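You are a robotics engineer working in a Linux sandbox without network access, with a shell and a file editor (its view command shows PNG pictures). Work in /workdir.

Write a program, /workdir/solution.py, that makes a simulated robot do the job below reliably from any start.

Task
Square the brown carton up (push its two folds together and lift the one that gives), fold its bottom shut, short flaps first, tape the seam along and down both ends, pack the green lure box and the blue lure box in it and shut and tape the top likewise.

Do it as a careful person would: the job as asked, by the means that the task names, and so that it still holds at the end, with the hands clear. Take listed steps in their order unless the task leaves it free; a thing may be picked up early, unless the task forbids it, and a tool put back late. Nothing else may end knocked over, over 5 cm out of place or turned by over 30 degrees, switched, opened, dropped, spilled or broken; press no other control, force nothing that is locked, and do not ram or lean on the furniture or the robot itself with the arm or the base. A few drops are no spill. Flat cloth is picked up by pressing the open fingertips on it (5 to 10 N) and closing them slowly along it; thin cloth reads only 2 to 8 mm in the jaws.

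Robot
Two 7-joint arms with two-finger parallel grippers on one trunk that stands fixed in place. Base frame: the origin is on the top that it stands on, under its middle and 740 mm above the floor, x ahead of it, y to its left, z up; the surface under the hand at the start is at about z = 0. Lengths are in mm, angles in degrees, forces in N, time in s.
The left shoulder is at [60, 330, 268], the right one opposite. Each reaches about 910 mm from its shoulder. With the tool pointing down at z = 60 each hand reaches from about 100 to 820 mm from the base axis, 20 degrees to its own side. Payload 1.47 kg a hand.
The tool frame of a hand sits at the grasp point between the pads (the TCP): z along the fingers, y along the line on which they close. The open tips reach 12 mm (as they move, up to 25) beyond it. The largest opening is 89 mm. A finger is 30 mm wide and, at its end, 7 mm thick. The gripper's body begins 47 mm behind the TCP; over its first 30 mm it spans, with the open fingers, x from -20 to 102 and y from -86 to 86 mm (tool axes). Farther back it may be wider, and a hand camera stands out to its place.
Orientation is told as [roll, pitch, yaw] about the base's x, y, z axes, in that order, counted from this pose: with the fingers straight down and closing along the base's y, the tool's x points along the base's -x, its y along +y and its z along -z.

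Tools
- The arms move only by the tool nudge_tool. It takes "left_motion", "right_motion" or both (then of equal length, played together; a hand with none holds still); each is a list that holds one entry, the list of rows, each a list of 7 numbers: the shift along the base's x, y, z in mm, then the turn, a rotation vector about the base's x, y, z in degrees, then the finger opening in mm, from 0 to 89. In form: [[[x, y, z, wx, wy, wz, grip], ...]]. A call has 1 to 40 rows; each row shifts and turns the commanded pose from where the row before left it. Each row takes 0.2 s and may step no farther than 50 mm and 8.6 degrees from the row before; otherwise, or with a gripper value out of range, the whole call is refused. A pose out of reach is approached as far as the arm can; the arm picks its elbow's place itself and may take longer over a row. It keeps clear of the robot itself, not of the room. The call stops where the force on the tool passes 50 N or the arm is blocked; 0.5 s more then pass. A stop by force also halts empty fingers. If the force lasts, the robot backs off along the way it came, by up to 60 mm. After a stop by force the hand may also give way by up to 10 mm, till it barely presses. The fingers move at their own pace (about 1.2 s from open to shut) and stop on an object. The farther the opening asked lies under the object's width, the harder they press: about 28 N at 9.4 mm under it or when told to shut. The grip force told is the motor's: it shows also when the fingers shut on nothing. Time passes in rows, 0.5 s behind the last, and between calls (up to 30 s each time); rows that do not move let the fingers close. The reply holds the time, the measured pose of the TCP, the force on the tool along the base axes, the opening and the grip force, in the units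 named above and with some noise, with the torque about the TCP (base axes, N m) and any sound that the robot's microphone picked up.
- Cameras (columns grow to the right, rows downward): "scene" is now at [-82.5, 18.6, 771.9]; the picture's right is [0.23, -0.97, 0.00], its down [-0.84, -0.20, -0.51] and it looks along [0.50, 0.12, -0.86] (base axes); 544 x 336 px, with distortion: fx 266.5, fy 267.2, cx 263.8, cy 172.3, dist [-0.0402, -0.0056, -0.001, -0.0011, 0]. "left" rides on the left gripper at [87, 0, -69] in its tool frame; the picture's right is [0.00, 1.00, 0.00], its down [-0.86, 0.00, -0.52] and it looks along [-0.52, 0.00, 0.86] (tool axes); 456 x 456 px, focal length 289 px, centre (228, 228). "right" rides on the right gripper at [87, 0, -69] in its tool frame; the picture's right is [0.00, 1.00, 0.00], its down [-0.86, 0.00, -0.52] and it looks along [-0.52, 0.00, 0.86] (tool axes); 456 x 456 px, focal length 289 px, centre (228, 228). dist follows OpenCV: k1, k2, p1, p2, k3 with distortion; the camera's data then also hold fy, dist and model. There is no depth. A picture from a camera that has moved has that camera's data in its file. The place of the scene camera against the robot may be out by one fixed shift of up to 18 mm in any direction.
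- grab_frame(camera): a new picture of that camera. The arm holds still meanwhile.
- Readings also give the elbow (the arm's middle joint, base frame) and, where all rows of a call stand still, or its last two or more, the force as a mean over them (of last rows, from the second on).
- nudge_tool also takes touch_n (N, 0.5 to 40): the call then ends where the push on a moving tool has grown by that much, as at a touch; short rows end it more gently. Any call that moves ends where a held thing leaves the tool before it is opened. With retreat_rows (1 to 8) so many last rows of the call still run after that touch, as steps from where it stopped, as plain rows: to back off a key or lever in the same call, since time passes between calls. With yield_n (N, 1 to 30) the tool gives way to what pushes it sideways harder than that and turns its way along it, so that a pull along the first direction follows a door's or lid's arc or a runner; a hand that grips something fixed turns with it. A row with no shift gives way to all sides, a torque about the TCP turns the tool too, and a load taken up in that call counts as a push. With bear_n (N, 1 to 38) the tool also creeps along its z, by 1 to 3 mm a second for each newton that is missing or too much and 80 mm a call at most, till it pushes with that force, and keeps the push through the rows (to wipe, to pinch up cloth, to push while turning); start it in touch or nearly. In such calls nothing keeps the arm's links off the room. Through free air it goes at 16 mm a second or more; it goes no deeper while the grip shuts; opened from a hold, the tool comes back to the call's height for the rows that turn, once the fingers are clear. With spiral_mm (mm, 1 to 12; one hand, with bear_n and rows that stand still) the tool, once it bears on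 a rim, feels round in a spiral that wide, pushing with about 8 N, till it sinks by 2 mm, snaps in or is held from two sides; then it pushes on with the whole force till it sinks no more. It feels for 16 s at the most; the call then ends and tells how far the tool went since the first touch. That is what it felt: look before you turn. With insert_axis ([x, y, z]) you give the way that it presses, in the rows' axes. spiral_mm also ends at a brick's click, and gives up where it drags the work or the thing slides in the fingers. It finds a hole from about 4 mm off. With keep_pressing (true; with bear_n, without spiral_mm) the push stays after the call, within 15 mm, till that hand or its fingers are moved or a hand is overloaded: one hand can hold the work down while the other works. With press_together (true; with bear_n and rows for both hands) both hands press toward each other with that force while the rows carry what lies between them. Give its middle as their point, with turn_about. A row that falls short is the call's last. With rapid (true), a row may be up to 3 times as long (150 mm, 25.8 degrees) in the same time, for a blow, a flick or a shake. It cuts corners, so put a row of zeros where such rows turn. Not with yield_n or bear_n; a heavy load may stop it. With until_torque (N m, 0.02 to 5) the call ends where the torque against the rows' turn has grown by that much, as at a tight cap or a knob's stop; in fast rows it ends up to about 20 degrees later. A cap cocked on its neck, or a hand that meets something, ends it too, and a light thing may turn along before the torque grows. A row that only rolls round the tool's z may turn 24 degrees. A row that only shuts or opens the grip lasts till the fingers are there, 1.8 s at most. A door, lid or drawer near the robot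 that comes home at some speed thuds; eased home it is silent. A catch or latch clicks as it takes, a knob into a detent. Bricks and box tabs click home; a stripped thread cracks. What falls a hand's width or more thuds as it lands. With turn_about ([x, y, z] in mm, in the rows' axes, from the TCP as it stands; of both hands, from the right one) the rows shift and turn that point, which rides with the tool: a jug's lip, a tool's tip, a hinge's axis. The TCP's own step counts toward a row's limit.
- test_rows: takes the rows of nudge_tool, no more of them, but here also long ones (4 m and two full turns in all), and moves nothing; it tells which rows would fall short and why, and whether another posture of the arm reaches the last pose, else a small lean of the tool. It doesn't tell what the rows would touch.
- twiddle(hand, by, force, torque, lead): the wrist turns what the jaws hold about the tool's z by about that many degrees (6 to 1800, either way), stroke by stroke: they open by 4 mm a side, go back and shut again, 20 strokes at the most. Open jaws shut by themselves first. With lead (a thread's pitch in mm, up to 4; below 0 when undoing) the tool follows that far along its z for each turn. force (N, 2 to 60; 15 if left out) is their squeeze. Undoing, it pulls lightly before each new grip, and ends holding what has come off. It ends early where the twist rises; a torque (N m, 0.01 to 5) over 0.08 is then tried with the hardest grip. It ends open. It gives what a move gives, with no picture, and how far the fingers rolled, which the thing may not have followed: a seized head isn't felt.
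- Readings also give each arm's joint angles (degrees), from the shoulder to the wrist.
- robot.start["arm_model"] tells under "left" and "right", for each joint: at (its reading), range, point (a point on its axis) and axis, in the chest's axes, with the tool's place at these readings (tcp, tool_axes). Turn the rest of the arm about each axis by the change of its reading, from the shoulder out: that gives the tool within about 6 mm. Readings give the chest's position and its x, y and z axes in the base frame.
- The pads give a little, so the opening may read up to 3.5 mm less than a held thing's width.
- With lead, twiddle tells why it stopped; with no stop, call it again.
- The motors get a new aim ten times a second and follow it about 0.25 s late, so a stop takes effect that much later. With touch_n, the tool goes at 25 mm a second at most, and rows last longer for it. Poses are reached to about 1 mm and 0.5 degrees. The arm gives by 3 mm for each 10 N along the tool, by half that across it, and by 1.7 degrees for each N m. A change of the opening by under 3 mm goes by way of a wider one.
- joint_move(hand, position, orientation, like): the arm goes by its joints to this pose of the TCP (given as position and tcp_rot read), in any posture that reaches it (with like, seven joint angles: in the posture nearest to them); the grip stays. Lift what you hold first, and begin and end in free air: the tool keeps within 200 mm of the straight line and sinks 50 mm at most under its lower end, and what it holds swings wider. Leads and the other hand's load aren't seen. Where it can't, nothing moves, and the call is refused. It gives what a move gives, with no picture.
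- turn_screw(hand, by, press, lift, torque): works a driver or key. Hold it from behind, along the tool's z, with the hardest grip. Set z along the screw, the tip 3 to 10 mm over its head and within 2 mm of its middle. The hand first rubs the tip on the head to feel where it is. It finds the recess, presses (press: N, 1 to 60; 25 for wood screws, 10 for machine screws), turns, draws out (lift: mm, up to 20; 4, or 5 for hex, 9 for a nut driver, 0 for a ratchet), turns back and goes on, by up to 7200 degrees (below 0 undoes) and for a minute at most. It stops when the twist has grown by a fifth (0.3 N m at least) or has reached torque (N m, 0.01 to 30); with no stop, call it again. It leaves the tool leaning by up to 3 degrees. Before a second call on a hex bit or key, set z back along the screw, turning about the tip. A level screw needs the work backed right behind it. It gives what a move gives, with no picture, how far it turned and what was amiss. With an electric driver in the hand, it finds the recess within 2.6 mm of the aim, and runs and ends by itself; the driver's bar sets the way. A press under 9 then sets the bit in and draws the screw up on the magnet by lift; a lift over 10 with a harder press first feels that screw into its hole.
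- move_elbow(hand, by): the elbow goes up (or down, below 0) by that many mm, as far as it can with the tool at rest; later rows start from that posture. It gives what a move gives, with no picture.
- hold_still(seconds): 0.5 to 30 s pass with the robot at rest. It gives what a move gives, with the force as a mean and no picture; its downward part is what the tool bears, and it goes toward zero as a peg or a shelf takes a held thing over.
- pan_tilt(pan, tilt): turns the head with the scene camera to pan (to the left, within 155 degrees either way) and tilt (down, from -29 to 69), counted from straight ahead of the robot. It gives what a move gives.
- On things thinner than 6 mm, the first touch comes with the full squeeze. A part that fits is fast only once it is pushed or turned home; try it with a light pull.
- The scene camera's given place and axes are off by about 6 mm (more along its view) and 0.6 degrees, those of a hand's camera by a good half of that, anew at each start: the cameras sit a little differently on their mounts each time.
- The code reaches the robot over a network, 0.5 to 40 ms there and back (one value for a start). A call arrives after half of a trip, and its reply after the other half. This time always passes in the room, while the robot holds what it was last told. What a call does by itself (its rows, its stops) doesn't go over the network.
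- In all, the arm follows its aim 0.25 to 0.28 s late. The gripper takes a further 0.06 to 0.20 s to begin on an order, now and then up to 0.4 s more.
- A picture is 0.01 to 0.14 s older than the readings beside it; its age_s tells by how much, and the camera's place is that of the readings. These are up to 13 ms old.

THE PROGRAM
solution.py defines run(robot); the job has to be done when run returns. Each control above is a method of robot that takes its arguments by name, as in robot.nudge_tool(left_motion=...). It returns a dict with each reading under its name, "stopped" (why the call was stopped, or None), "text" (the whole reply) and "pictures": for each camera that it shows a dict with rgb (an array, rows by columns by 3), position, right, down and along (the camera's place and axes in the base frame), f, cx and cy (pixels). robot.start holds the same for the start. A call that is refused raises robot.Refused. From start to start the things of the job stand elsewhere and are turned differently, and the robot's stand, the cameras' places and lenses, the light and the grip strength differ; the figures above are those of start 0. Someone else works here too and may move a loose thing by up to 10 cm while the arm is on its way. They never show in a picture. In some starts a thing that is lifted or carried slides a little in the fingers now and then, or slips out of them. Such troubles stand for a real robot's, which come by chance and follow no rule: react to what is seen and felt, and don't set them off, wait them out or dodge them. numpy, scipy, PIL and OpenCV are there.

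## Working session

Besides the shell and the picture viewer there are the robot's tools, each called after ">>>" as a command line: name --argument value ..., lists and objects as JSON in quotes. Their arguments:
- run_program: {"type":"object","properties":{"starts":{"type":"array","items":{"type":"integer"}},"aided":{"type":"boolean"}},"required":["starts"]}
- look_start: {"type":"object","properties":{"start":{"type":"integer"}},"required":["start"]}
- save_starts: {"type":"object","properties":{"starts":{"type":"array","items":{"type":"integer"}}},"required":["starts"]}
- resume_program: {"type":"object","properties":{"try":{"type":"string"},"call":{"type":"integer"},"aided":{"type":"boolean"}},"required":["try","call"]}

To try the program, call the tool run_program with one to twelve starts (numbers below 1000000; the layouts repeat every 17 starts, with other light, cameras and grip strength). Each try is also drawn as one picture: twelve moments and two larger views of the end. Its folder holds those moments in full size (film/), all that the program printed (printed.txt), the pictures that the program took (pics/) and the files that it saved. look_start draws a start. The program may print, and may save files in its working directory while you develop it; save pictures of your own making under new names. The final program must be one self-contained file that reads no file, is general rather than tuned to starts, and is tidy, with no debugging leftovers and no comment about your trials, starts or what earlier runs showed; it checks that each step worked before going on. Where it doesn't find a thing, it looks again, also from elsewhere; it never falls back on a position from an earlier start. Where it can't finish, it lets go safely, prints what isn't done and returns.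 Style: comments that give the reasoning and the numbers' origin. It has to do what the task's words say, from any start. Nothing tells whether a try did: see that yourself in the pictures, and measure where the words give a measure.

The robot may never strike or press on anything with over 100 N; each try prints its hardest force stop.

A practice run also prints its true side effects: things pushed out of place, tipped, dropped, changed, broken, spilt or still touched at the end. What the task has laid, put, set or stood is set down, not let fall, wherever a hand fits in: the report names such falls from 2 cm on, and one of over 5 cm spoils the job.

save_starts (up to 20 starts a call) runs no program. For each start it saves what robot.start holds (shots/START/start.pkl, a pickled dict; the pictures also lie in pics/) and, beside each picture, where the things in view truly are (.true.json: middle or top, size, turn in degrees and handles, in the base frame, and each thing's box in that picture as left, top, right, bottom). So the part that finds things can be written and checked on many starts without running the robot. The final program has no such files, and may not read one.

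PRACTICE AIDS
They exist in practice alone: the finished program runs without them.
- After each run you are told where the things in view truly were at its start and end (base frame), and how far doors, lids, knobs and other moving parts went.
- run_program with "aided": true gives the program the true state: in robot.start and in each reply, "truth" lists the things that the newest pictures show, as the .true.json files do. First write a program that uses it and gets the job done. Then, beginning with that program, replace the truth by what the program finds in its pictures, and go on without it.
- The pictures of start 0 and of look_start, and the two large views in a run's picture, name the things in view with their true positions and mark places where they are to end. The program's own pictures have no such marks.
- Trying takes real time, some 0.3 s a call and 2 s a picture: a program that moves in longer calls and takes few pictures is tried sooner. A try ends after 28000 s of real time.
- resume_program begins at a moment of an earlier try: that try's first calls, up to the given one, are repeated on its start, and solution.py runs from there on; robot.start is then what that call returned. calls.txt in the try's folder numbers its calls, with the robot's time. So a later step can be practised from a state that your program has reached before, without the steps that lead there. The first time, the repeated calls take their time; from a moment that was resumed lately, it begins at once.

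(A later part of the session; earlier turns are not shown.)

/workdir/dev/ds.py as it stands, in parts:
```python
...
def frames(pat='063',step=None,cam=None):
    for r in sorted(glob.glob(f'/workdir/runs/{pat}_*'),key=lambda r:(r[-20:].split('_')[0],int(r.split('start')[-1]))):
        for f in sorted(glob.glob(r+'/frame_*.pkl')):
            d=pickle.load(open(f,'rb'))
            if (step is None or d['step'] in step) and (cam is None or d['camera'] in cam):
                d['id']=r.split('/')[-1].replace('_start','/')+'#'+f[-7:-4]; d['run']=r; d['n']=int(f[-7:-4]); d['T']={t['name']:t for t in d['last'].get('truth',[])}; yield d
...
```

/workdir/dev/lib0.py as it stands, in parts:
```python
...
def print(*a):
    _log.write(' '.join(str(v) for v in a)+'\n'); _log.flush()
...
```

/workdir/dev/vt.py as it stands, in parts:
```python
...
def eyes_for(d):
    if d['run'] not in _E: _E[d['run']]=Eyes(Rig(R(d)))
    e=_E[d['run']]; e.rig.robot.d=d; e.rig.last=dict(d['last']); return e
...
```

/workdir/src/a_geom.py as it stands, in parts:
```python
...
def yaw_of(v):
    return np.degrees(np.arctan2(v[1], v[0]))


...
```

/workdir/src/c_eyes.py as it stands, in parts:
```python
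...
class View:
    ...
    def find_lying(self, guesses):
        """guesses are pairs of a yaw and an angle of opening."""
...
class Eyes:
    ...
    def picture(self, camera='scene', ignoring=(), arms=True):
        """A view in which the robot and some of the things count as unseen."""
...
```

```bash
cd /workdir/src; sed -n 400,790p d_job.py; cat e_run.py
```

```text
        def at(hand, angle):
            return carton.on_flap(outward[hand], upright(outward[hand], lean), angle, radius, opening)

        rig.set_grip(left=opening, right=opening)
        for hand in (RIGHT, LEFT):
            rig.travel(hand, [shifted(at(hand, 0), outward[hand] * 20 + Z * 70), at(hand, 0), at(hand, angle)])
        rig.move({hand: [shifted(at(hand, 0), outward[hand] * 15)]
                  + [at(hand, a) for a in np.arange(0, angle + 1, 6)] for hand in HANDS})
        rig.wait(3)
        if min(np.linalg.norm(rig.force(hand)) for hand in HANDS) < 2:
            raise Trouble('a hand has missed its flap')
        rig.move({hand: [at(hand, a) for a in np.linspace(angle, back, 8)]
                  + [shifted(at(hand, back), outward[hand] * 30 + Z * 100)] for hand in HANDS})
        rig.rest(RIGHT, LEFT)

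    def fold_bottom(self):
        """Creases give back 65 degrees, and the long flaps jam on short ones that stand up by over 5."""
        carton = self.carton(HALF_OPEN, OPEN, SHORT_IN, AJAR)
        if carton.flaps != AJAR:
            self.fold_pair(carton, {LEFT: carton.along, RIGHT: -carton.along}, 12, 0, 60, 150, 65)
            carton = self.carton(HALF_OPEN, OPEN, SHORT_IN)
            if carton.flaps != SHORT_IN:
                raise Trouble('the short flaps stay up')
        self.fold_pair(carton, {LEFT: -carton.ahead, RIGHT: carton.ahead}, 14, 60, 52, 78, 35)
        if self.carton(HALF_OPEN, SHORT_IN, AJAR).flaps != AJAR:
            raise Trouble('the long flaps stay up')

    def fold_top(self):
        """The goods leave no room to fold the short flaps past flat, so they spring up again unless
        the left hand holds them down until the far long flap lies over them."""
        rig = self.rig
        carton = self.carton(HALF_SHUT, OPEN, AJAR)
        along, ahead = carton.along, carton.ahead

        def holder(angle):      # its left finger folds the left flap; at the end its right one is on the other
            radius = np.interp(angle, (45, 90), (64, 67.5))
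            tips = carton.at(-20, (LONG + CARD) / 2 - radius * sin(angle) - 44.5 + 2 * cos(angle),
                             carton.waist + SHORT_CREASE + radius * cos(angle) + 2 * sin(angle))
            return on_tips(tips, upright(ahead, -20), 89)

        def short(angle):       # between the left hand and the far flap, whose edge its knuckles must miss
            return carton.on_flap(-along, upright(-along, 30), angle, np.interp(angle, (45, 90), (62, 56)), aside=16)

        def far(angle):
            return carton.on_flap(ahead, upright(ahead, 28), angle, 64, aside=-70)

        def near(angle):
            return carton.on_flap(-ahead, upright(-ahead, 14), angle, 52, 60, aside=-70)

        rig.set_grip(left=89, right=0)
        rig.travel(LEFT, [shifted(holder(0), along * 15 + Z * 80), holder(0), holder(97)])
        rig.travel(RIGHT, [shifted(short(0), Z * 80 - along * 20), short(0), short(97)])
        rig.move({LEFT: [shifted(holder(0), along * 15)] + [holder(a) for a in np.linspace(0, 45, 9)],
                  RIGHT: [shifted(short(0), -along * 15)] + [short(a) for a in np.linspace(0, 45, 9)]})
        rig.go(RIGHT, *[short(a) for a in np.linspace(50, 93, 9)])
        rig.go(LEFT, *[holder(a) for a in np.linspace(50, 93, 9)])
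        rig.go(RIGHT, shifted(short(93), Z * 25 - along * 10), shifted(short(93), Z * 140 - along * 70), step=25)
        rig.press(LEFT, -Z, HOLD_FORCE, 3, 30)
        rig.travel(RIGHT, [shifted(far(0), ahead * 20 + Z * 70), far(0), far(50)], mind_other=False)
        rig.go(RIGHT, shifted(far(0), ahead * 15))
        if rig.go(RIGHT, *[far(a) for a in np.linspace(0, 54, 14)], touch_n=15):      # a crease alone takes 8
            raise Trouble('the far flap jams on a short one')
        rig.go(LEFT, shifted(rig.pose[LEFT], Z * 20 - ahead * 7), shifted(rig.pose[LEFT], Z * 110 - ahead * 35 + along * 40), step=15)
        rig.go(RIGHT, *[far(a) for a in np.linspace(60, 88, 6)])
        rig.press(RIGHT, -Z, HOLD_FORCE, 3, 20)
        rig.set_grip(left=60)
        rig.travel(LEFT, [shifted(near(0), Z * 70 - ahead * 25), near(0), near(78)], mind_other=False)
        rig.go(LEFT, shifted(near(0), -ahead * 20), *[near(a) for a in np.linspace(0, 78, 14)])
        rig.wait(3)
        if np.linalg.norm(rig.force(LEFT)) < 2:
            raise Trouble('a hand has missed its flap')
        rig.move({hand: [flap(a) for a in np.linspace(78, 35, 8)] + [shifted(flap(35), outward * 20 + Z * 100)]
                  for hand, flap, outward in ((LEFT, near, -ahead), (RIGHT, far, ahead))})
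        rig.rest(RIGHT, LEFT)
        if self.carton(HALF_SHUT, OPEN, AJAR).flaps != AJAR:
            raise Trouble('the long flaps stay up')

    # ----- taping -----

    def reach_gun(self, way_for, opening):
        """Hover at the first of the poses that way_for gives for the gun's place, and look again from there."""
        rig = self.rig
        place = self.eyes.gun()
        rig.set_grip(right=opening)
        rig.travel(RIGHT, way_for(*place))
        seen = self.eyes.gun(search=False)
        if np.linalg.norm(seen[0] - place[0]) > 25 or seen[1] @ place[1] < cos(12):
            raise Trouble('the tape gun is not where it was')
        return seen

    def slide_gun(self, goal):
        """Draw the gun over the bench by its knob, which the fingers can pinch from any side."""
        rig = self.rig

        def way_for(origin, forward, turn):
            start, end = (on_tips(at + gun_axes(to) @ ROLL_AT + Z * ROLL_TOP, upright(rot(Z, turn) @ to), 40)
                          for at, to in ((origin, forward), goal))
            return [shifted(start, Z * 70), start, end, shifted(end, Z * 50)]

        place = self.eyes.gun()
        turn = max(range(-150, 181, 30), key=lambda turn: min(rig.margin(RIGHT, way_for(*place, turn)), 30) - abs(turn) / 30)
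        _, start, end, _ = way_for(*self.reach_gun(lambda *place: way_for(*place, turn), 50), turn)
        rig.go(RIGHT, shifted(start, Z * 14))
        if not rig.go(RIGHT, shifted(start, -Z * 8), step=2, touch_n=3):
            raise Trouble('the fingers did not meet the tape gun')
        rig.shift(RIGHT, Z * 1.5)       # the tips reach farther as they shut
        rig.set_grip(right=0)
        if abs(rig.width(RIGHT) - 2 * KNOB_RADIUS) > 5:
            raise Trouble('the knob of the tape gun is not in the fingers')
        rig.go(RIGHT, (level(end[0], rig.pose[RIGHT][0][2]), end[1]), step=10)
        rig.set_grip(right=50)
        rig.shift(RIGHT, Z * 70)
        rig.rest(RIGHT)

    def take_gun(self):
        rig = self.rig

        def way_for(origin, forward):
            grasp = origin + gun_axes(forward) @ GUN_GRASP, upright(forward, -GUN_SLANT)
            return [shifted(backed_off(grasp, 45), Z * 45), backed_off(grasp, 45), grasp, shifted(grasp, GUN_LIFT)]

        origin, forward = self.eyes.gun()
        if rig.margin(RIGHT, way_for(origin, forward)) < 12 or origin[0] > 300:
            self.slide_gun(GUN_STATION)
        place = self.reach_gun(way_for, 60)
        _, before, grasp, lifted = way_for(*place)
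        rig.go(RIGHT, before)
        if rig.go(RIGHT, grasp, step=5, touch_n=6):
            raise Trouble('the fingers landed on the tape gun')
        rig.set_grip(right=0)
        if abs(rig.width(RIGHT) - HANDLE_SIZE[1]) > 4:
            raise Trouble('the tape gun is not in the fingers')
        self.hold_gun(*self.eyes.held_gun(on_bench=True))
        del rig.things['gun']
        self.put_back = lambda: rig.holds(RIGHT) and self.return_gun(*place)
        rig.go(RIGHT, lifted, step=25, settle=4)

    def hold_gun(self, slant, grasp):
        origin, axes = self.gun_in_hand = gun_in_hand(slant, grasp)
        self.rig.load[RIGHT] = np.array([[*(origin + axes @ vec(*at)), radius] for *at, radius in GUN_BALLS])

    def check_gun(self):
        """The gun may have turned or slid in the fingers, and tape only takes if the roller lies flat."""
        slant, grasp = self.eyes.held_gun()
        self.hold_gun(slant, grasp)
        if abs(slant - GUN_SLANT) > 8 or np.linalg.norm(grasp - GUN_GRASP) > 12:
            raise Trouble('the tape gun has slid in the fingers')

    def return_gun(self, place, forward):
        rig = self.rig
        with contextlib.suppress(Trouble):
            self.hold_gun(*self.eyes.held_gun())
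        origin, axes = self.gun_in_hand
        tool = gun_axes(forward) @ axes.T
        end = place - tool @ origin, tool
        rig.travel(RIGHT, [shifted(end, GUN_LIFT), shifted(end, Z * 20), end, backed_off(end, 45)])
        rig.go(RIGHT, shifted(end, Z * 20), step=30)
        if not rig.shift(RIGHT, -Z * 45, step=3, touch_n=5):
            raise Trouble('the tape gun found no ground')
        self.put_back, rig.load[RIGHT] = None, NO_LOAD
        rig.set_grip(right=55)
        rig.go(RIGHT, backed_off(rig.pose[RIGHT], 40), shifted(backed_off(rig.pose[RIGHT], 45), Z * 50), step=25)
        rig.rest(RIGHT)

    def tidy_gun(self):
        for _ in range(3):
            origin, forward = self.eyes.gun()
            if np.linalg.norm(origin - self.gun_home[0]) < 25 and forward @ self.gun_home[1] > cos(15):
                return
            self.slide_gun(self.gun_home)
        raise Trouble('the tape gun is not back in its place')

    def gun_at(self, carton, along, height, rise):
        """The right hand's pose for the roller's middle over the seam's line and above the top. The gun
        moves to the right, and its handle has risen so far from that way."""
        forward, axle = carton.along * cos(rise) - Z * sin(rise), np.cross(carton.along, Z)
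        origin, axes = self.gun_in_hand
        tool = np.column_stack([forward, np.cross(axle, forward), axle]) @ axes.T
        return carton.at(0, along, carton.top + height) - tool @ (origin + axes @ ROLLER_AT), tool

    def roll(self, by, count, push, stiffness, free):
        """Roll along in some stretches, and set the roller's push anew after each."""
        rig, force = self.rig, TOP_FORCE if push[2] else END_FORCE
        try:
            rig.press(RIGHT, push, force, stiffness, 35, free)
            for _ in range(3):      # tape rips off the roll as soon as it has taken
                if 'rip' not in rig.sounds:
                    rig.shift(RIGHT, push, settle=3)
            for _ in range(count):
                rig.shift(RIGHT, by / count, step=6, settle=3)
                rig.press(RIGHT, push, force, stiffness, 12, free)
        except Trouble:
            if rig.holds(RIGHT):        # part the tape while the carton is still held
                rig.go(RIGHT, shifted(rig.pose[RIGHT], -push * 30), shifted(rig.pose[RIGHT], Z * 110 - level(push) * 80), step=20)
            raise

    def bring_gun(self, carton):
        """To the start of the tack, in a posture from which the whole strip can be laid as well."""
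        stations = [(-70, 90, 45), (-10, 12, 45), (-190, 80, 45), *TO_LEFT_END, (ROLLER_OUT, 15, 80), (-END, 12, 45),
                    (-ROLLER_OUT, -TAIL, 40), (-ROLLER_OUT - 110, 110, 40)]
        self.rig.travel(RIGHT, [self.gun_at(carton, *station) for station in stations], mind_other=False)

    def tack(self, carton):
        """The left hand shuts the long flaps, and a short piece of tape takes over from it."""
        rig = self.rig

        def shutting(angle):
            """A fingertip on each long flap, 50 from its crease."""
            opening = min(SHORT - 100 * sin(angle), 89)
            return on_tips(carton.at(0, 80, carton.top + 50 * cos(angle)), upright(carton.along, 14), opening), opening

        rig.set_grip(left=89)
        rig.travel(LEFT, [shifted(shutting(0)[0], Z * 60), shutting(90)[0]])
        for angle in (30, 45, 57, 70, 85):
            pose, opening = shutting(angle)
            rig.go(LEFT, pose, grip=opening, step=8)
        rig.hold_down(LEFT, 30)
        if abs(rig.measured(LEFT)[0][2] - shutting(90)[0][0][2]) > 7:
            raise Trouble('the long flaps do not lie flat')
        self.bring_gun(carton)
        self.check_gun()
        rig.go(RIGHT, self.gun_at(carton, -10, 22, 45), step=25)
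        rig.sounds.clear()
        self.roll(-carton.along * 90, 2, -Z, 1.8, self.tare(RIGHT))
        rig.go(RIGHT, self.gun_at(carton, -110, 30, 45), self.gun_at(carton, -190, 80, 45), step=20)
        rig.shift(LEFT, Z * 60, step=20)
        if rig.sounds.count('rip') < 2:       # the roll gives one for about each 25 mm
            raise Trouble('the tape did not take')
        carton.flaps = SHUT
        rig.things['carton'] = carton.block()

    def strip(self, carton):
        """One strip up the left end, along the seam and down the right end."""
        rig = self.rig
        way, out = -carton.along, ROLLER_OUT

        def through(*stations, step):
            rig.go(RIGHT, *[self.gun_at(carton, *station) for station in stations], step=step)

        # The left hand bears on the near flap's crease, where the gun passes it.
        hold = on_tips(carton.at(-66, 20, carton.top), upright(-carton.ahead, 28), 89)
        rig.set_grip(left=89)
        rig.travel(LEFT, [shifted(hold, Z * 60), hold])
        rig.go(LEFT, shifted(hold, Z * 3), step=15)
        rig.hold_down(LEFT, 30)
        self.check_gun()
        through(*TO_LEFT_END, step=30)
        free = self.tare(RIGHT)
        rig.sounds.clear()
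        self.roll(Z * (TAIL - 12), 2, way, 1.2, free)
        # Round each corner the roller is lifted off, for it would jam on the step between wall and flaps.
        through((out + 4, -12, 92), (out + 4, 18, 80), (END - 17, 18, 55), step=12)
        began, heard = rig.sounds[-1:] == ['rip'], len(rig.sounds)
        self.roll(way * (2 * END - 30), 5, -Z, 1.9, free)
        through((13 - END, 18, 50), (-out - 4, 18, 40), (-out - 4, -13, 40), step=12)
        whole = began and 'snap' not in rig.sounds[heard:]
        rig.sounds.clear()
        self.roll(-Z * (TAIL - 13), 2, -way, 1.7, free)
        whole = whole and rig.sounds[:1] == ['rip']
        # Drawn off the wall, the tape parts on the blade.
        through((-out - 30, -TAIL, 40), (-out - 80, 70 - TAIL, 40), (-out - 110, 110, 40), step=20)
        rig.go(LEFT, shifted(hold, Z * 30), shifted(hold, Z * 80), step=20)
        rig.rest(LEFT)
        if not whole:
            raise Trouble('the tape did not run from end to end')

    def tape(self, waist):
        rig = self.rig
        tacked = self.eyes.taped(self.carton(waist, AJAR)).sum() >= 5
        self.take_gun()
        carton = self.eyes.standing(waist, SHUT if tacked else AJAR)
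        if tacked:
            self.bring_gun(carton)
        else:
            self.tack(carton)
        self.strip(carton)
        self.put_back()
        self.eyes.gun()
        if not self.eyes.taped(self.eyes.standing(waist, SHUT)).all():
            raise Trouble('the seam is not taped all along')

    # ----- turning over and packing -----

    def carton(self, waist, *stages):
        """The standing carton. If it has been pushed from the work place, it is taken back there first."""
        carton = self.eyes.standing(waist, *stages)
        if not carton.in_place():
            self.make_room()
            self.carry_carton(carton, False)
            carton = self.eyes.standing(waist, *stages)
        return carton

    def carry_carton(self, carton, over):
        """Squeeze the end walls between the fingertips and take the carton to the work place,
        either as it stands or rolling it over toward the robot."""
        rig = self.rig
        squeeze = {LEFT: 0., RIGHT: 0.}
        heights = (HALF_OPEN, 155, 185, 140, HALF_SHUT + 10) if over else carton.waist + vec(0, 10, 10, 10, 10)

        def at(hand, t, gap=0.):
            # The wrists stay above and ahead of the fingertips all the way, so the hands tilt over
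            # from one edge of their tips to the other.
            yaw, rolled = rot(Z, wrap(90 - yaw_of(carton.along)) * t), 180 * t * over
            inward, up = -SIDE[hand] * (yaw @ carton.along), yaw @ rot(carton.along, 20 - rolled) @ Z
            tilt = np.interp(rolled, (0, 76, 180), (45, 0, -38)) if over else 70
            axes, edge = attitude(inward * cos(tilt) - up * sin(tilt), -up), 15 * np.sign(tilt)
            middle = carton.middle + (WORK_PLACE - carton.middle) * t + X * 50 * sin(rolled)
            middle[2] = np.interp(t, (0, .15, .5, .8, 1), heights)
            touch = middle - inward * (END + gap - squeeze[hand]) + up * edge
            return touch - axes @ vec(-edge, 0, tip_length(60)), axes

        def keep_squeeze(t):
            for _ in range(10):
                missing = 14 - sum(SIDE[hand] * rig.force(hand)[1] for hand in HANDS) / 2
                if abs(missing) < 2.5:
                    return
                for hand in HANDS:
                    squeeze[hand] += np.clip(missing / 5, -2, 2)
                rig.move({hand: [at(hand, t)] for hand in HANDS}, settle=2)
            raise Trouble('the hands find no hold on the carton')

        rig.set_grip(left=60, right=60)
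        for hand in HANDS:
            rig.travel(hand, [shifted(at(hand, 0, 40), Z * 80)] + [at(hand, t) for t in np.linspace(0, 1, 13)])
        rig.move({hand: [at(hand, 0, 25), at(hand, 0, 4)] for hand in HANDS}, step=20)
        rig.move({hand: [at(hand, 0)] for hand in HANDS}, step=2, settle=2)
        keep_squeeze(0)
        for leg in np.linspace(0, 1, 31)[1:].reshape(6, 5):
            rig.move({hand: [at(hand, t) for t in leg] for hand in HANDS}, step=15, settle=2)
            keep_squeeze(leg[-1])
        free = sum(rig.force(hand)[2] for hand in HANDS)
        for _ in range(12):
            rig.move({hand: [shifted(rig.pose[hand], -Z * 2)] for hand in HANDS}, settle=3)
            if sum(rig.force(hand)[2] for hand in HANDS) > free + 3:
                break
        rig.move({hand: [shifted(rig.pose[hand], Y * SIDE[hand] * 20), shifted(rig.pose[hand], vec(0, SIDE[hand] * 40, 130))]
                  for hand in HANDS}, step=20)
        rig.things['carton'] = Carton(WORK_PLACE, Y, HALF_SHUT if over else carton.waist).block()
        rig.rest(RIGHT, LEFT)

    def turn_over(self):
        self.make_room()
        carton = self.eyes.standing(HALF_OPEN, SHUT)      # its outline is the same either way up
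        if self.eyes.taped(carton).mean() > .5:
            self.carry_carton(carton, True)
        if self.eyes.taped(self.eyes.standing(HALF_SHUT, OPEN)).mean() > .5:
            raise Trouble('the carton has not turned over')

    def pack(self, name):
        """The knuckles are as wide as the carton, and would lift it on their way out. So the hand goes
        in turned by 30 degrees, which leaves 4 mm on each side, and one box lies on the other."""
        rig = self.rig
        for _ in range(3):
            carton = self.carton(HALF_SHUT, OPEN)
            middle, along = carton.at(0, 0, 2 * CARD + LURE_BOX[2] * (LURES.index(name) + .5)), rot(Z, 30) @ carton.along
            if name in self.over_carton and self.eyes.holds_lure(carton, name):
                break
            plan = self.plan_lure(name, [(middle - carton.along * 6 * sign, along * sign) for sign in (1, -1)], 190, (0,))
            if plan[0] < 5:
                self.set_aside(name, ())
                continue
            self.over_carton.add(name)
            hand = self.carry_lure(name, plan, 190, 56)
            seen = self.eyes.lure_below(hand, lure_block(middle, along))
            rig.rest(hand)
            if seen:
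                break
        else:
            raise Trouble(f'the {name} lure box is not in the carton')
        rig.things[name] = lure_block(middle, along)
        self.loose.remove(name)

    def steps(self):
        return [('look over the bench', self.survey), ('slide the carton into place and set the head camera', self.aim_camera),
                ('square the carton up', self.square_up), ('stand it bottom up', self.stand_up),
                ('set it square', self.set_square), ('fold the bottom', self.fold_bottom),
                ('tape the bottom', lambda: self.tape(HALF_OPEN)),
                ('turn the carton over', self.turn_over), ('pack the green lure box', lambda: self.pack('green')),
                ('pack the blue lure box', lambda: self.pack('blue')), ('fold the top', self.fold_top),
                ('tape the top', lambda: self.tape(HALF_SHUT)), ('put the tape gun back', self.tidy_gun)]


def run(robot):
    """Do the steps in their order. Each looks first, so one that went wrong is simply tried again."""
    job = Job(robot)
    steps = job.steps()
    for index, (name, step) in enumerate(steps):
        for _ in range(ATTEMPTS):
            try:
                step()
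                break
            except (Trouble, robot.Refused) as trouble:
                print(f'Could not {name}: {trouble}.')
                job.recover()
        else:
            print('Not done:', '; '.join(name for name, _ in steps[index:]))
            return
    print('The carton is packed and taped.')
```

```bash
cd /workdir/dev; ls; cat b; cat harness.py; cat sm lg; cat ed.py; cat vt.py ds.py | head -120
```

```text
b
c1.py
crop
ds.py
e1.py
e10.py
e11.py
e12.py
e13.py
e14.py
e14b.py
e15.py
e16.py
e17.py
e18.py
e19.py
e2.py
e20.py
e21.py
e3.py
e4.py
e5.py
e6.py
e7.py
e8.py
e9.py
ed.py
fake.py
ff
g1.py
g2.py
g3.py
g4.py
g5.py
g6.py
g7.py
g8.py
h_film.py
h_noleaf.py
h_push.py
h_tails.py
harness.py
kin.py
last
lg
lib0.py
mk.sh
mont.py
mv.py
off.py
ov.py
plan.py
pr
scan.py
sm
sp.py
t.py
t1.py
t10.py
t11.py
t12.py
t13.py
t14.py
t15.py
t16.py
t2.py
t3.py
t4.py
t5.py
t6.py
t7.py
t8.py
t9.py
tails.py
truth_eyes.py
vis0.py
vt.py
why.py
x1.py
#!/bin/bash
# b first last call0 [extra files]: build solution.py (FROM=run for resumes)
cd /workdir; f=$1; l=$2; c=$3; shift 3
( cat src/a_geom.py src/b_arm.py src/c_eyes.py src/d_job.py src/e_run.py dev/harness.py; for x in "$@"; do cat dev/$x; done; echo "FIRST,LAST,CALL0,FROM=$f,$l,$c,'$FROM'" ) > solution.py; python3 -m py_compile solution.py && echo ok

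_log=open('log.txt','w')
np.set_printoptions(precision=1,suppress=True,linewidth=220)
def log(*a):
    _log.write(' '.join(f'{v:.1f}' if isinstance(v,float) else str(v) for v in a)+'\n'); _log.flush()
_N=[0];_STEP=[0];_T={}
_call=Rig.call
def _brief():
    out=[]
    for n,t in _T.items():
        if 'brown carton ' in n and 'now' in t:
            if 'left wall' in n or 'right wall' in n or (abs(t['now'])<4 and 'flap' in n): continue
            out.append(''.join(w[0] for w in n.replace('brown carton ','').split())+f":{t['now']}")
        elif n=='brown carton' or 'lure' in n or 'gun' in n: out.append(f"{n[:5]}@{[int(v) for v in t['centre']]}y{t['yaw']:.0f}t{t.get('tilt',0):.0f}".replace(' ',''))
    return ' '.join(sorted(out))
def _logged(self,control,**k):
    n=len(self.sounds); r=_call(self,control,**k); _N[0]+=1
    if control=='grab_frame':
        import pickle
        _T.clear(); _T.update({t['name']:t for t in r.get('truth',[])})
        pickle.dump(dict(camera=k['camera'],pic=r['pictures'][k['camera']],last={a:b for a,b in self.last.items() if a not in('pictures','text')},step=_STEP[0],things=dict(self.things),load=dict(self.load),cal=(_JOB[0].eyes.correction,_JOB[0].eyes.bench)),open(f'frame_{_N[0]:03d}.pkl','wb'))
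        log(f"#{_N[0]} {self.last['time_s']:.0f}s pic",k['camera'],_brief())
    else:
        hs=[h for h in HANDS if h+'_motion' in k or k.get('hand')==h]
        log(f"#{_N[0]} {r['time_s']:.0f}s",control[:5],*[f"{h[0].upper()} {np.round(self.measured(h)[0]).astype(int)} F{self.force(h)} w{self.width(h)}"+(f" g{self.last[h+'_grip_force']:.0f}" if self.opening[h]==0 else '')+(f" q{self.posture(h).astype(int)}" if control=='joint_move' else '') for h in hs],
            {a:b for a,b in k.items() if a in('touch_n','bear_n')} or '',*self.sounds[n:],'' if not r['stopped'] else 'STOP '+r['stopped'][11:75], '')
        if 'out of reach' in r['text']: log('   !!',[l for l in r['text'].split('\n') if 'out of reach' in l],self.posture(LEFT),self.posture(RIGHT))
    return r
Rig.call=_logged
def _f(v):
    if isinstance(v,Carton): return f'{v.middle[:2]} y{yaw_of(v.along):.1f} skew{v.skew:.1f} {v.flaps}'
    if isinstance(v,(tuple,list)): return '('+' '.join(_f(x) for x in v)+')'
    if isinstance(v,np.ndarray): return f'y{yaw_of(v):.1f}' if v.shape==(3,) and abs(np.linalg.norm(v)-1)<1e-6 else ''.join(str(int(x)) for x in v) if v.dtype==bool else str(v) if v.ndim==1 else '..'
    return f'{v:.2f}' if isinstance(v,(float,np.floating)) else str(v)
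def _spy(cls,name):
    f=getattr(cls,name)
    def g(*a,**k):
        r=f(*a,**k); log('   >',name,*[x for x in a[1:2] if isinstance(x,str)],_f(r)); return r
    setattr(cls,name,g)
for _n in('find_lying','find_standing','find_lure','find_gun'): _spy(View,_n)
for _n in('taped','lure_below','holds_lure','held_gun'): _spy(Eyes,_n)
for _n in('plan_lure','parking_place','drag_lure'): _spy(Job,_n)
_JOB=[None]; _init=Job.__init__; _steps=Job.steps
def _i(self,robot): _init(self,robot); _JOB[0]=self
Job.__init__=_i
def _wrap(i,name,f):
    def g():
        import traceback
        log('=====',i,name,'call',_N[0]); _STEP[0]=i
        try: f(); after(_JOB[0],i)
        except Trouble as t:
            log('TROUBLE',t,[f.line[:60] for f in traceback.extract_tb(t.__traceback__)[1:3]]); _JOB[0].rig.call('grab_frame',camera='scene'); raise
    return name,g
def _s(self):
    if FIRST: prepare(self)
    return [_wrap(i,*s) for i,s in enumerate(_steps(self)) if FIRST<=i<=LAST]
Job.steps=_s
def after(job,i): pass
_run=run
def run(robot):
    import pickle,traceback
    if 'arm_model' not in robot.start or 'chest position' not in robot.start:
        d=pickle.load(open('/workdir/shots/7/start.pkl','rb'))
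        for k in('arm_model','chest position'): robot.start.setdefault(k,d[k])
    _N[0]=CALL0
    try: _run(robot); log('===== end call',_N[0])
    except Exception:
        log(*[l for l in traceback.format_exc().split('\n') if '~~' not in l and '^^' not in l and 'File' not in l][-7:]); log('Traceback')
def prepare(job):
    import pickle,glob
    d=pickle.load(open([f for f in sorted(glob.glob(f'/workdir/runs/{FROM}/frame_*.pkl')) if int(f[-7:-4])<=CALL0][-1],'rb'))
    job.eyes.correction,job.eyes.bench=d['cal']; job.rig.things=d['things']; job.gun_home=GUN_STATION
    job.loose=list(LURES)[max(0,min(2,FIRST-8)):]
    for h in HANDS:
        if job.rig.last[h+'_grip_force']>10: job.rig.opening[h]=0
#!/bin/bash
# summary of a batch's troubles
cd /workdir/runs; b=${1:-$(ls | sort | tail -1 | cut -c1-3)}
for d in $(ls -d ${b}_* | sort -V); do echo -n "$d: "; awk '/^=====/{s=$2} /^#/{c=$1} /TROUBLE|Traceback/{t=substr($0,9,'${W:-70}'); if(t!=p) printf "\n    [%s %s] %s",s,c,t; else printf " (again)"; p=t} /thud|snap|crack/{ } END{print ""}' $d/log.txt; done
#!/bin/bash
# lg batch/start from to
r=/workdir/runs/${1%/*}_start${1#*/}/log.txt
awk -v a=$2 -v b=$3 '/^#/{n=substr($1,2)+0} n>=a&&n<=b' $r | if [ -z "$ALL" ]; then sed 's/blue@[^ ]* //; s/green@[^ ]* //; s/redt@[^ ]*//'; else cat; fi | sed 's/ \["(.*//; s/nudge //; s/  */ /g' | cut -c1-${W:-150}
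A,B,C,D,E_=['/workdir/src/'+f for f in('a_geom.py','b_arm.py','c_eyes.py','d_job.py','e_run.py')]
def sub(f,a,b,n=1):
    s=open(f).read(); assert s.count(a)>=1,('missing',a); assert n==0 or s.count(a)==n,(a,s.count(a)); open(f,'w').write(s.replace(a,b))
import sys,time
from ds import *
exec(''.join(open('/workdir/src/'+f).read() for f in('a_geom.py','b_arm.py','c_eyes.py')))
np.set_printoptions(precision=1,suppress=True,linewidth=200)
class R:
    def __init__(s,d): s.start=d['last']; s.d=d
    def grab_frame(s,camera): return dict(s.d['last'],text='',pictures={s.d['camera']:s.d['pic']})
_E={}
def eyes_for(d):
    if d['run'] not in _E: _E[d['run']]=Eyes(Rig(R(d)))
    e=_E[d['run']]; e.rig.robot.d=d; e.rig.last=dict(d['last']); return e
def view_of(d): return eyes_for(d).picture(d['camera'])
def overlay(v,d,solids=(),layer=None,S=3,box=None):
    rgb=d['pic']['rgb']
    if 'dist' in d['pic']: rgb=cv2.undistort(rgb,np.vstack([np.column_stack([np.diag(v.focal), v.centre - .5]), Z]),vec(*d['pic']['dist']))
    im=cv2.resize(rgb,tuple((v.size*S).tolist()),interpolation=cv2.INTER_CUBIC).astype(np.float32)*1.3
    if layer is not None: im=im*.45+cv2.resize(layer,tuple((v.size*S).tolist()),interpolation=0)[...,None]*vec(120,120,120)
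    im[...,2]+=cv2.resize(1-v.seen,tuple((v.size*S).tolist()),interpolation=0)*90
    im=np.clip(im,0,255).astype(np.uint8)
    for s in solids: cv2.polylines(im,[cv2.convexHull(((v.project(s)*S-.5)*16).astype(np.int32))],True,(0,255,0),1,cv2.LINE_AA,4)
    if box: im=im[box[1]*S:box[3]*S,box[0]*S:box[2]*S]
    return tag(im,d['id'])
def T(d,key): return next((t for n,t in d['T'].items() if n.endswith(key)),None)
def true_flat(d):
    w=T(d,'inside')
    if w: u=heading(w['yaw']+180); return level(w['top'])+np.cross(u,Z)*37+u*110,u
def true_standing(d,waist):
    th=90
    for k,f in (('back wall',lambda a:180-a),('left wall',lambda a:a),('right wall',lambda a:a)):
        if T(d,k): th=f(T(d,k)['now'])
    f=d['T'].get('brown carton')
    if f: u=heading(f['yaw']); u*=np.sign(u[1]); a=np.cross(u,Z); return level(f['centre'])+(a*sin(th)*(1 if waist>100 else -1)-u*cos(th))*76,yaw_of(u),90-th
    f=T(d,'inside')
    if f: u=heading(f['yaw']); u*=np.sign(u[1]); return level(f['top']),yaw_of(u),90-th
import os
def calibrated(pat):
    """eyes per run, calibrated as in step 3"""
    fn=f'/tmp/cal_{pat}.pkl'
    if os.path.exists(fn): return pickle.load(open(fn,'rb'))
    out={}; runs={}
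    for d in frames(pat,step=(0,3)): runs.setdefault(d['run'],[]).append(d)
    for r,ds_ in runs.items():
        view_of(ds_[0])
        lefts=[d for d in ds_ if d['step']==3 and d['camera']=='left'][-2:]
        if len(lefts)<2: continue
        views=[view_of(d) for d in lefts]; e=eyes_for(ds_[-1]); e.calibrate(views); out[r]=e.correction,e.bench
    pickle.dump(out,open(fn,'wb')); return out
def ceyes(d,cal):
    e=eyes_for(d); e.correction,e.bench=cal[d['run']]; return e
def cview(d,cal,**k): return ceyes(d,cal).picture(d['camera'],**k)
def true_held(d,rig):
    t=T(d,'tape gun')
    if not t or 'handles' not in t: return None
    tcp,R=rig.measured(RIGHT); c=R.T@(vec(*t['centre'])-tcp)
    h=R.T@(vec(*t['handles'][0])-tcp); a=unit((c-h)*vec(1,0,1)); b=upright(X,-40).T[:,1]; A=np.column_stack([a,b,np.cross(a,b)])
    return c-A@vec(0,0,29),A
import glob,pickle,numpy as np,cv2,re
def frames(pat='063',step=None,cam=None):
    for r in sorted(glob.glob(f'/workdir/runs/{pat}_*'),key=lambda r:(r[-20:].split('_')[0],int(r.split('start')[-1]))):
        for f in sorted(glob.glob(r+'/frame_*.pkl')):
            d=pickle.load(open(f,'rb'))
            if (step is None or d['step'] in step) and (cam is None or d['camera'] in cam):
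                d['id']=r.split('/')[-1].replace('_start','/')+'#'+f[-7:-4]; d['run']=r; d['n']=int(f[-7:-4]); d['T']={t['name']:t for t in d['last'].get('truth',[])}; yield d
def show(ims,cols,out='/workdir/v/a.png'):
    H=max(i.shape[0] for i in ims);W=max(i.shape[1] for i in ims)
    ims=[cv2.copyMakeBorder(i if i.ndim==3 else cv2.cvtColor(i,8),0,H-i.shape[0],0,W-i.shape[1],0) for i in ims]
    while len(ims)%cols: ims.append(ims[0]*0)
    cv2.imwrite(out,np.vstack([np.hstack(ims[i:i+cols]) for i in range(0,len(ims),cols)])[:,:,::-1])
def tag(im,t): return cv2.putText(np.ascontiguousarray(im),t,(3,12),0,.45,(255,255,0))
def big(im,s): return cv2.resize(im,None,fx=s,fy=s,interpolation=cv2.INTER_CUBIC if s>1 else cv2.INTER_AREA)
```

```bash
cd /workdir/dev; ./sm 073; ALL=1 W=200 ./lg 073/38 0 50 | grep -v '^#[0-9]* [0-9]*s \(nudge\|joint\|L \|R \)' | head -70
```

```text
073_start33: 
    [1 #20] stopped in row 1 (left hand): the held thing left the tool; the comman
073_start34: 
073_start35: 
    [8 #312] the fingers landed on something beside the green lure box ["('turn the
073_start36: 
073_start37: 
    [1 #46] the left hand cannot reach [ 112. -166.  135.] ['fold, across = self.p (again) (again)
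    [1 #61] the left hand cannot reach [ 112. -165.  135.] ['fold, across = self.p
    [1 #66] the left hand cannot reach [ 113. -166.  135.] ['fold, across = self.p
073_start38: 
    [1 #72] the lure boxes stay in the way ['fold, across = self.place_flat()', 's (again) (again) (again) (again)
073_start39: 
    [11 #340] the right hand cannot reach [  87. -464.  108.] ["('tape the top', lam
073_start40: 
    [7 #282] the hands find no hold on the carton ['self.carry_carton(carton, True)
    [8 #333] stopped in row 6 (right hand): the force on the tool passed its limit 
    [8 #347] the left hand cannot reach [261. -35. 396.] ["('turn the carton over', (again)
    [8 #376] what the right hand held has slipped out ["('turn the carton over', se
    [8 #396] stopped in row 6 (left hand): the force on the tool passed its limit a
073_start41: 
073_start42: 
073_start43: 
    [9 #288] stopped in row 3 (left hand): the held thing left the tool; the comman
073_start44: 
===== 0 look over the bench call 0
#1 1s pan_t 
#4 8s pic right blue@[106,224,16]y7t0 bw:178.0 green@[215,125,16]y-12t0 redt@[222,-504,29]y16t0
 > find_gun (0.86 [ 215.8 -506.8 0. ] y15.7)
#5 8s pic scene blue@[106,224,16]y7t0 bw:178.0 green@[215,125,16]y-12t0 redt@[222,-504,29]y16t0
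 > find_lure green (0.91 [219.1 101.5 16. ] y170.0)
#6 8s pic scene blue@[106,224,16]y7t0 bw:178.0 green@[215,125,16]y-12t0 redt@[222,-504,29]y16t0
 > find_lure blue (0.72 [110.3 197.3 16. ] y7.0)
#7 8s pic scene blue@[106,224,16]y7t0 bw:178.0 green@[215,125,16]y-12t0 redt@[222,-504,29]y16t0
 > find_lying (0.92 [202.2 18.6 0. ] y99.5 1.72)
===== 1 slide the carton into place and set the head camera call 7
#8 8s pic scene blue@[106,224,16]y7t0 bw:178.0 green@[215,125,16]y-12t0 redt@[222,-504,29]y16t0
 > find_lying (0.92 [202.7 18.5 0. ] y99.3 1.75)
#9 8s pic scene blue@[106,224,16]y7t0 bw:178.0 green@[215,125,16]y-12t0 redt@[222,-504,29]y16t0
 > find_lure green (0.91 [218. 102. 16.] y170.0)
#10 8s pic scene blue@[106,224,16]y7t0 bw:178.0 green@[215,125,16]y-12t0 redt@[222,-504,29]y16t0
 > find_lure blue (0.71 [110.6 197.5 16. ] y8.0)
 > parking_place green ([ 70. 105. 16.] y0.0)
#11 8s pic scene blue@[106,224,16]y7t0 bw:178.0 green@[215,125,16]y-12t0 redt@[222,-504,29]y16t0
 > find_lure green (0.91 [219.2 101.6 16. ] y170.0)
 > plan_lure green (25.50 left y170.0 14 ([100.8 105. 37.4] ..))
#14 18s pic left blue@[106,224,16]y7t0 brown@[214,-69,2]y-80t0 bw:178.0 green@[215,125,16]y-12t0 redt@[222,-504,29]y16t0
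 > lure_below left ([212.4 127.6 16. ] y168.0)
#25 35s pic scene blue@[106,224,16]y7t0 brown@[214,-69,2]y-80t0 bw:178.0 green@[72,105,16]y0t0 redt@[222,-504,29]y16t0
 > find_lure green (0.75 [77.3 85.1 16. ] y-1.0)
#26 35s pic scene blue@[106,224,16]y7t0 brown@[214,-69,2]y-80t0 bw:178.0 green@[72,105,16]y0t0 redt@[222,-504,29]y16t0
 > find_lure blue (0.72 [109.8 203.2 16. ] y5.0)
 > parking_place green ([ 70. 105. 16.] y0.0)
#27 35s pic scene blue@[106,224,16]y7t0 brown@[214,-69,2]y-80t0 bw:178.0 green@[72,105,16]y0t0 redt@[222,-504,29]y16t0
 > find_lure green (0.75 [79.2 84.9 16. ] y-1.0)
 > plan_lure green (22.17 left y179.0 26 ([127.2 105. 38.6] ..))
#30 42s pic left blue@[106,224,16]y7t0 brown@[214,-69,2]y-80t0 bw:178.0 green@[72,105,16]y0t0 redt@[222,-504,29]y16t0
 > lure_below left ([ 67.5 105.1 16. ] y-1.0)
#41 58s pic scene blue@[106,224,16]y7t0 brown@[214,-69,2]y-80t0 bw:178.0 green@[74,104,16]y0t0 redt@[222,-504,29]y16t0
 > find_lure green (0.75 [80.2 85.2 16. ] y-2.0)
#42 58s pic scene blue@[106,224,16]y7t0 brown@[214,-69,2]y-80t0 bw:178.0 green@[74,104,16]y0t0 redt@[222,-504,29]y16t0
 > find_lure blue (0.72 [109.5 203.2 16. ] y5.0)
 > parking_place green ([ 70. 105. 16.] y0.0)
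#43 58s pic scene blue@[106,224,16]y7t0 brown@[214,-69,2]y-80t0 bw:178.0 green@[74,104,16]y0t0 redt@[222,-504,29]y16t0
 > find_lure green (0.75 [80.4 85.1 16. ] y-2.0)
 > plan_lure green (22.14 left y178.0 26 ([127.2 105. 38.6] ..))
#46 65s pic left blue@[106,224,16]y7t0 brown@[214,-69,2]y-80t0 bw:178.0 green@[74,104,16]y0t0 redt@[222,-504,29]y16t0
 > lure_below left ([ 72.4 105.1 16. ] y0.0)
```

```bash
cd /workdir/dev; ALL=1 W=200 ./lg 073/37 0 40 | head -60; cat t16.py; cat why.py
```

```text
===== 0 look over the bench call 0
#1 1s pan_t 
#2 5s joint L [360 113 446] F[-0.6 0.3 0.3] w88.8 q[ 38 -30 8 115 -19 80 -72] 
#3 8s joint L [301 446 330] F[ 0.3 0.8 -0.3] w88.8 q[ 32 -56 -34 133 -27 96 7] 
#4 11s joint R [ 344 -478 344] F[-0.7 0. 0. ] w88.8 q[ 14 -38 -29 126 -17 86 -7] 
#5 11s pic right blue@[188,212,16]y109t0 green@[201,44,16]y-157t0 redt@[239,-555,29]y17t0
 > find_gun (0.85 [ 235.6 -553.2 0. ] y17.0)
#6 11s pic scene blue@[188,212,16]y109t0 green@[201,44,16]y-157t0 redt@[239,-555,29]y17t0
 > find_lure green (0.84 [197.6 47.8 16. ] y24.0)
#7 11s pic scene blue@[188,212,16]y109t0 green@[201,44,16]y-157t0 redt@[239,-555,29]y17t0
 > find_lure blue (0.85 [187.5 217.7 16. ] y108.0)
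#8 11s pic scene blue@[188,212,16]y109t0 green@[201,44,16]y-157t0 redt@[239,-555,29]y17t0
 > find_lying (0.93 [139.1 -38.9 0. ] y78.0 1.89)
===== 1 slide the carton into place and set the head camera call 8
#9 11s pic scene blue@[188,212,16]y109t0 green@[201,44,16]y-157t0 redt@[239,-555,29]y17t0
 > find_lying (0.93 [139. -38.8 0. ] y78.1 1.93)
#10 11s pic scene blue@[188,212,16]y109t0 green@[201,44,16]y-157t0 redt@[239,-555,29]y17t0
 > find_lure green (0.86 [198. 46.8 16. ] y22.0)
#11 11s pic scene blue@[188,212,16]y109t0 green@[201,44,16]y-157t0 redt@[239,-555,29]y17t0
 > find_lure blue (0.86 [187.6 217.9 16. ] y110.0)
 > parking_place blue ([235. 240. 16.] y90.0)
#12 11s pic scene blue@[188,212,16]y109t0 green@[201,44,16]y-157t0 redt@[239,-555,29]y17t0
 > find_lure blue (0.85 [187.5 218.5 16. ] y110.0)
 > plan_lure blue (29.40 right y-70.0 0 ([235. 240. 36.] ..))
#13 18s R [ 344 -478 344] F[-0.1 -0.5 0. ] w80.0 
#14 21s joint R [209 200 156] F[ 0.5 0.6 -0.3] w80.0 q[ 81 19 -8 104 3 56 142] 
#15 21s pic right blue@[188,212,16]y109t0 green@[201,44,16]y-157t0
 > lure_below right ([190.3 211. 16. ] y110.0)
#16 22s R [190 210 82] F[0.9 0.6 0.1] w80.0 
#17 25s R [190 211 36] F[0.3 0.2 0.5] w80.0 {'touch_n': 6} 
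#18 27s R [190 211 37] F[-0.2 -0.8 0.3] w48.7 g27 
#19 28s R [197 203 79] F[-0.3 -0.3 -1.7] w48.7 g27 
#20 29s R [235 240 79] F[-0.1 0.5 -0.9] w48.7 g26 
#21 30s R [234 240 62] F[-0.7 0.7 -0.3] w48.7 g27 
#22 32s R [235 239 37] F[ 0.4 -0.8 0.4] w48.7 g27 {'touch_n': 3} STOP row 12 (right hand): the force on the tool changed by as much as 
#23 34s R [235 239 37] F[ 0.8 -0.1 0.5] w75.0 
#24 35s R [234 239 147] F[-0.1 -0.7 0.2] w75.0 
#25 39s joint R [320 66 389] F[ 0.2 -0.3 0.9] w75.0 q[ 70 -11 -9 106 -9 71 74] 
#26 42s joint R [ 345 -478 345] F[-0.4 0.3 -0.9] w75.0 q[ 15 -38 -30 126 -17 86 -7] 
#27 42s pic scene blue@[235,241,16]y90t0 green@[201,44,16]y-157t0 redt@[239,-555,29]y17t0
 > find_lure green (0.89 [198.7 46. 16. ] y22.0)
#28 42s pic scene blue@[235,241,16]y90t0 green@[201,44,16]y-157t0 redt@[239,-555,29]y17t0
 > find_lure blue (0.84 [234.8 246.9 16. ] y91.0)
 > parking_place green ([ 70. 120. 16.] y0.0)
#29 42s pic scene blue@[235,241,16]y90t0 green@[201,44,16]y-157t0 redt@[239,-555,29]y17t0
 > find_lure green (0.89 [198.8 46.3 16. ] y22.0)
 > plan_lure green (22.65 right y22.0 0 ([ 70. 120. 36.] ..))
#30 46s R [ 344 -478 345] F[ 0.4 0.1 -0.1] w79.9 
#31 48s joint R [198 47 156] F[-0.5 0.3 -0.6] w79.9 q[ 15 -12 53 137 12 50 38] 
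#32 48s pic right blue@[235,241,16]y90t0 brown@[123,-148,2]y-102t0 bw:178.0 green@[201,44,16]y-157t0
 > lure_below right ([199.7 44.5 16. ] y24.0)
#33 49s R [201 45 82] F[-0.7 0. -0.1] w79.9 
#34 52s R [201 44 37] F[-0.1 0.6 -0.1] w79.9 {'touch_n': 6} 
#35 54s R [201 44 37] F[ 0.2 -1. 2.7] w48.8 g26 
#36 55s R [201 44 78] F[-0.3 -0.9 -0.5] w48.8 g26 
#37 57s R [ 72 120 78] F[ 0.9 0.6 -0.5] w48.8 g26 
#38 58s R [ 72 120 61] F[ 0. 0.8 -0.9] w48.8 g26 
#39 60s R [ 71 120 37] F[ 0.9 -0.1 0.9] w48.8 g26 {'touch_n': 3} STOP row 12 (right hand): the force on the tool changed by as much as 
#40 62s R [ 72 119 37] F[1.2 0.4 0.6] w75.1 
from vt import *
d=next(frames('071')); rig=Rig(R(d))
def at(carton,hand,t,tilt,lean,gap=0):
    yaw=rot(Z,wrap(90-yaw_of(carton.along))*t)
    inward,up=-SIDE[hand]*(yaw@carton.along),yaw@rot(carton.along,lean)@Z
    axes,edge=attitude(inward*cos(tilt)-up*sin(tilt),-up),15
    middle=carton.middle+(WORK_PLACE-carton.middle)*t; middle[2]=carton.waist
    return middle-inward*(END+gap)+up*edge-axes@vec(-edge,0,tip_length(60)),axes
ch=np.random.RandomState(0); cases=[(WORK_PLACE+vec(*ch.uniform([-80,-70],[50,70]),0),90+ch.uniform(-25,25)) for _ in range(14)]
for waist in(HALF_SHUT,HALF_OPEN):
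  for tilt,lean in((45,20),(60,20),(70,20),(70,0),(70,10),(76,10)):
    out=[]
    for m,y in cases:
        c=Carton(m,heading(y),waist)
        out.append(min(rig.margin(h,[shifted(at(c,h,0,tilt,lean,40),Z*80)]+[at(c,h,t,tilt,lean) for t in(0,.5,1)]) for h in HANDS))
    print(int(waist),tilt,lean,np.array(out).astype(int))
def why(rig,hand,poses):
    arm=rig.arm[hand]; starts,m=arm.postures_for(poses,rig.posture(hand),rig.balls(OTHER[hand]))
    q=starts[m.argmax()][None]; out=[]
    path=[(0,poses[0])]+[(i+1,p) for i,(a,b) in enumerate(zip(poses,poses[1:])) for p in blend(a,b,steps_between(a,b,35,10))]
    for i,p in path:
        b=q; q,e=arm.solve(p,q,4); lim=np.minimum(q-arm.low,arm.high-q)[0]; mid,r=arm.balls(q)
        g=np.array([block_distance(mid[0],bl)-r for bl in ROOM]); g[:,:2]=999; c=arm.clearance(q,ROOM)[0]
        k=np.unravel_index(g.argmin(),g.shape)
        out.append(min((3*lim.min(),f'{i}:lim{lim.argmin()+1}'),(110-2.5*np.abs(q-b).max(),f'{i}:jump'),(c,f'{i}:room{k[0]}b{k[1]}' if c>=g.min()-.01 else f'{i}:self'))+(q[0].round().astype(int),))
    return out
```

```bash
cd /workdir/dev; ls ../shots | sort -n | tr '\n' ' '; cat > t17.py <<'EOF'
from vt import *
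exec(open('/workdir/src/d_job.py').read())
seen={}
for pat in ('06[3-9]','07*'):
  for d in frames(pat,step=(0,),cam=('scene',)):
    lay=int(d['run'].split('start')[-1])%17
    if lay in seen: continue
    e=eyes_for(d); s,fold,across,_=e.picture(ignoring=()).find_lying([(yaw, 2) for yaw in range(0, 180, 15)])
    if s>.8: seen[lay]=fold,across
pickle.dump(seen,open('/tmp/flats.pkl','wb'))
for k in sorted(seen): print(k,seen[k][0],round(yaw_of(seen[k][1])), seen[k][0]-seen[k][1]*185)
EOF
python3 t17.py
```

```text
0 1 2 3 4 5 6 7 8 9 10 11 12 13 14 15 16 0 [ 85.4 -44.3   0. ] 177 [270.1 -54.7   0. ]
1 [177.7  50.6   0. ] 117 [ 261.1 -114.5    0. ]
2 [132.8  17.8   0. ] 91 [ 136.8 -167.2    0. ]
3 [143.2 -31.5   0. ] 79 [ 107. -213.    0.]
4 [205.2  51.3   0. ] 99 [ 234.7 -131.3    0. ]
5 [126.8  28.1   0. ] 92 [ 132.7 -156.8    0. ]
6 [209.6  11.8   0. ] 92 [ 216.5 -173.1    0. ]
7 [115.  -21.2   0. ] 108 [ 172.3 -197.1    0. ]
8 [109.8 -30.5   0. ] 110 [ 174.3 -203.9    0. ]
9 [166.1 -54.    0. ] 79 [ 131.9 -235.8    0. ]
10 [124.8  84.3   0. ] 95 [ 139.6 -100.1    0. ]
11 [191.2 -18.5   0. ] 64 [ 108.9 -184.2    0. ]
12 [103.1 -26.8   0. ] 112 [ 171.9 -198.6    0. ]
13 [142.2  26.3   0. ] 109 [ 202.6 -148.6    0. ]
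14 [155.8 -35.2   0. ] 78 [ 115.9 -215.9    0. ]
15 [171.6 -50.5   0. ] 81 [ 144.1 -233.4    0. ]
16 [171.4   0.6   0. ] 72 [ 114.3 -175.3    0. ]
```

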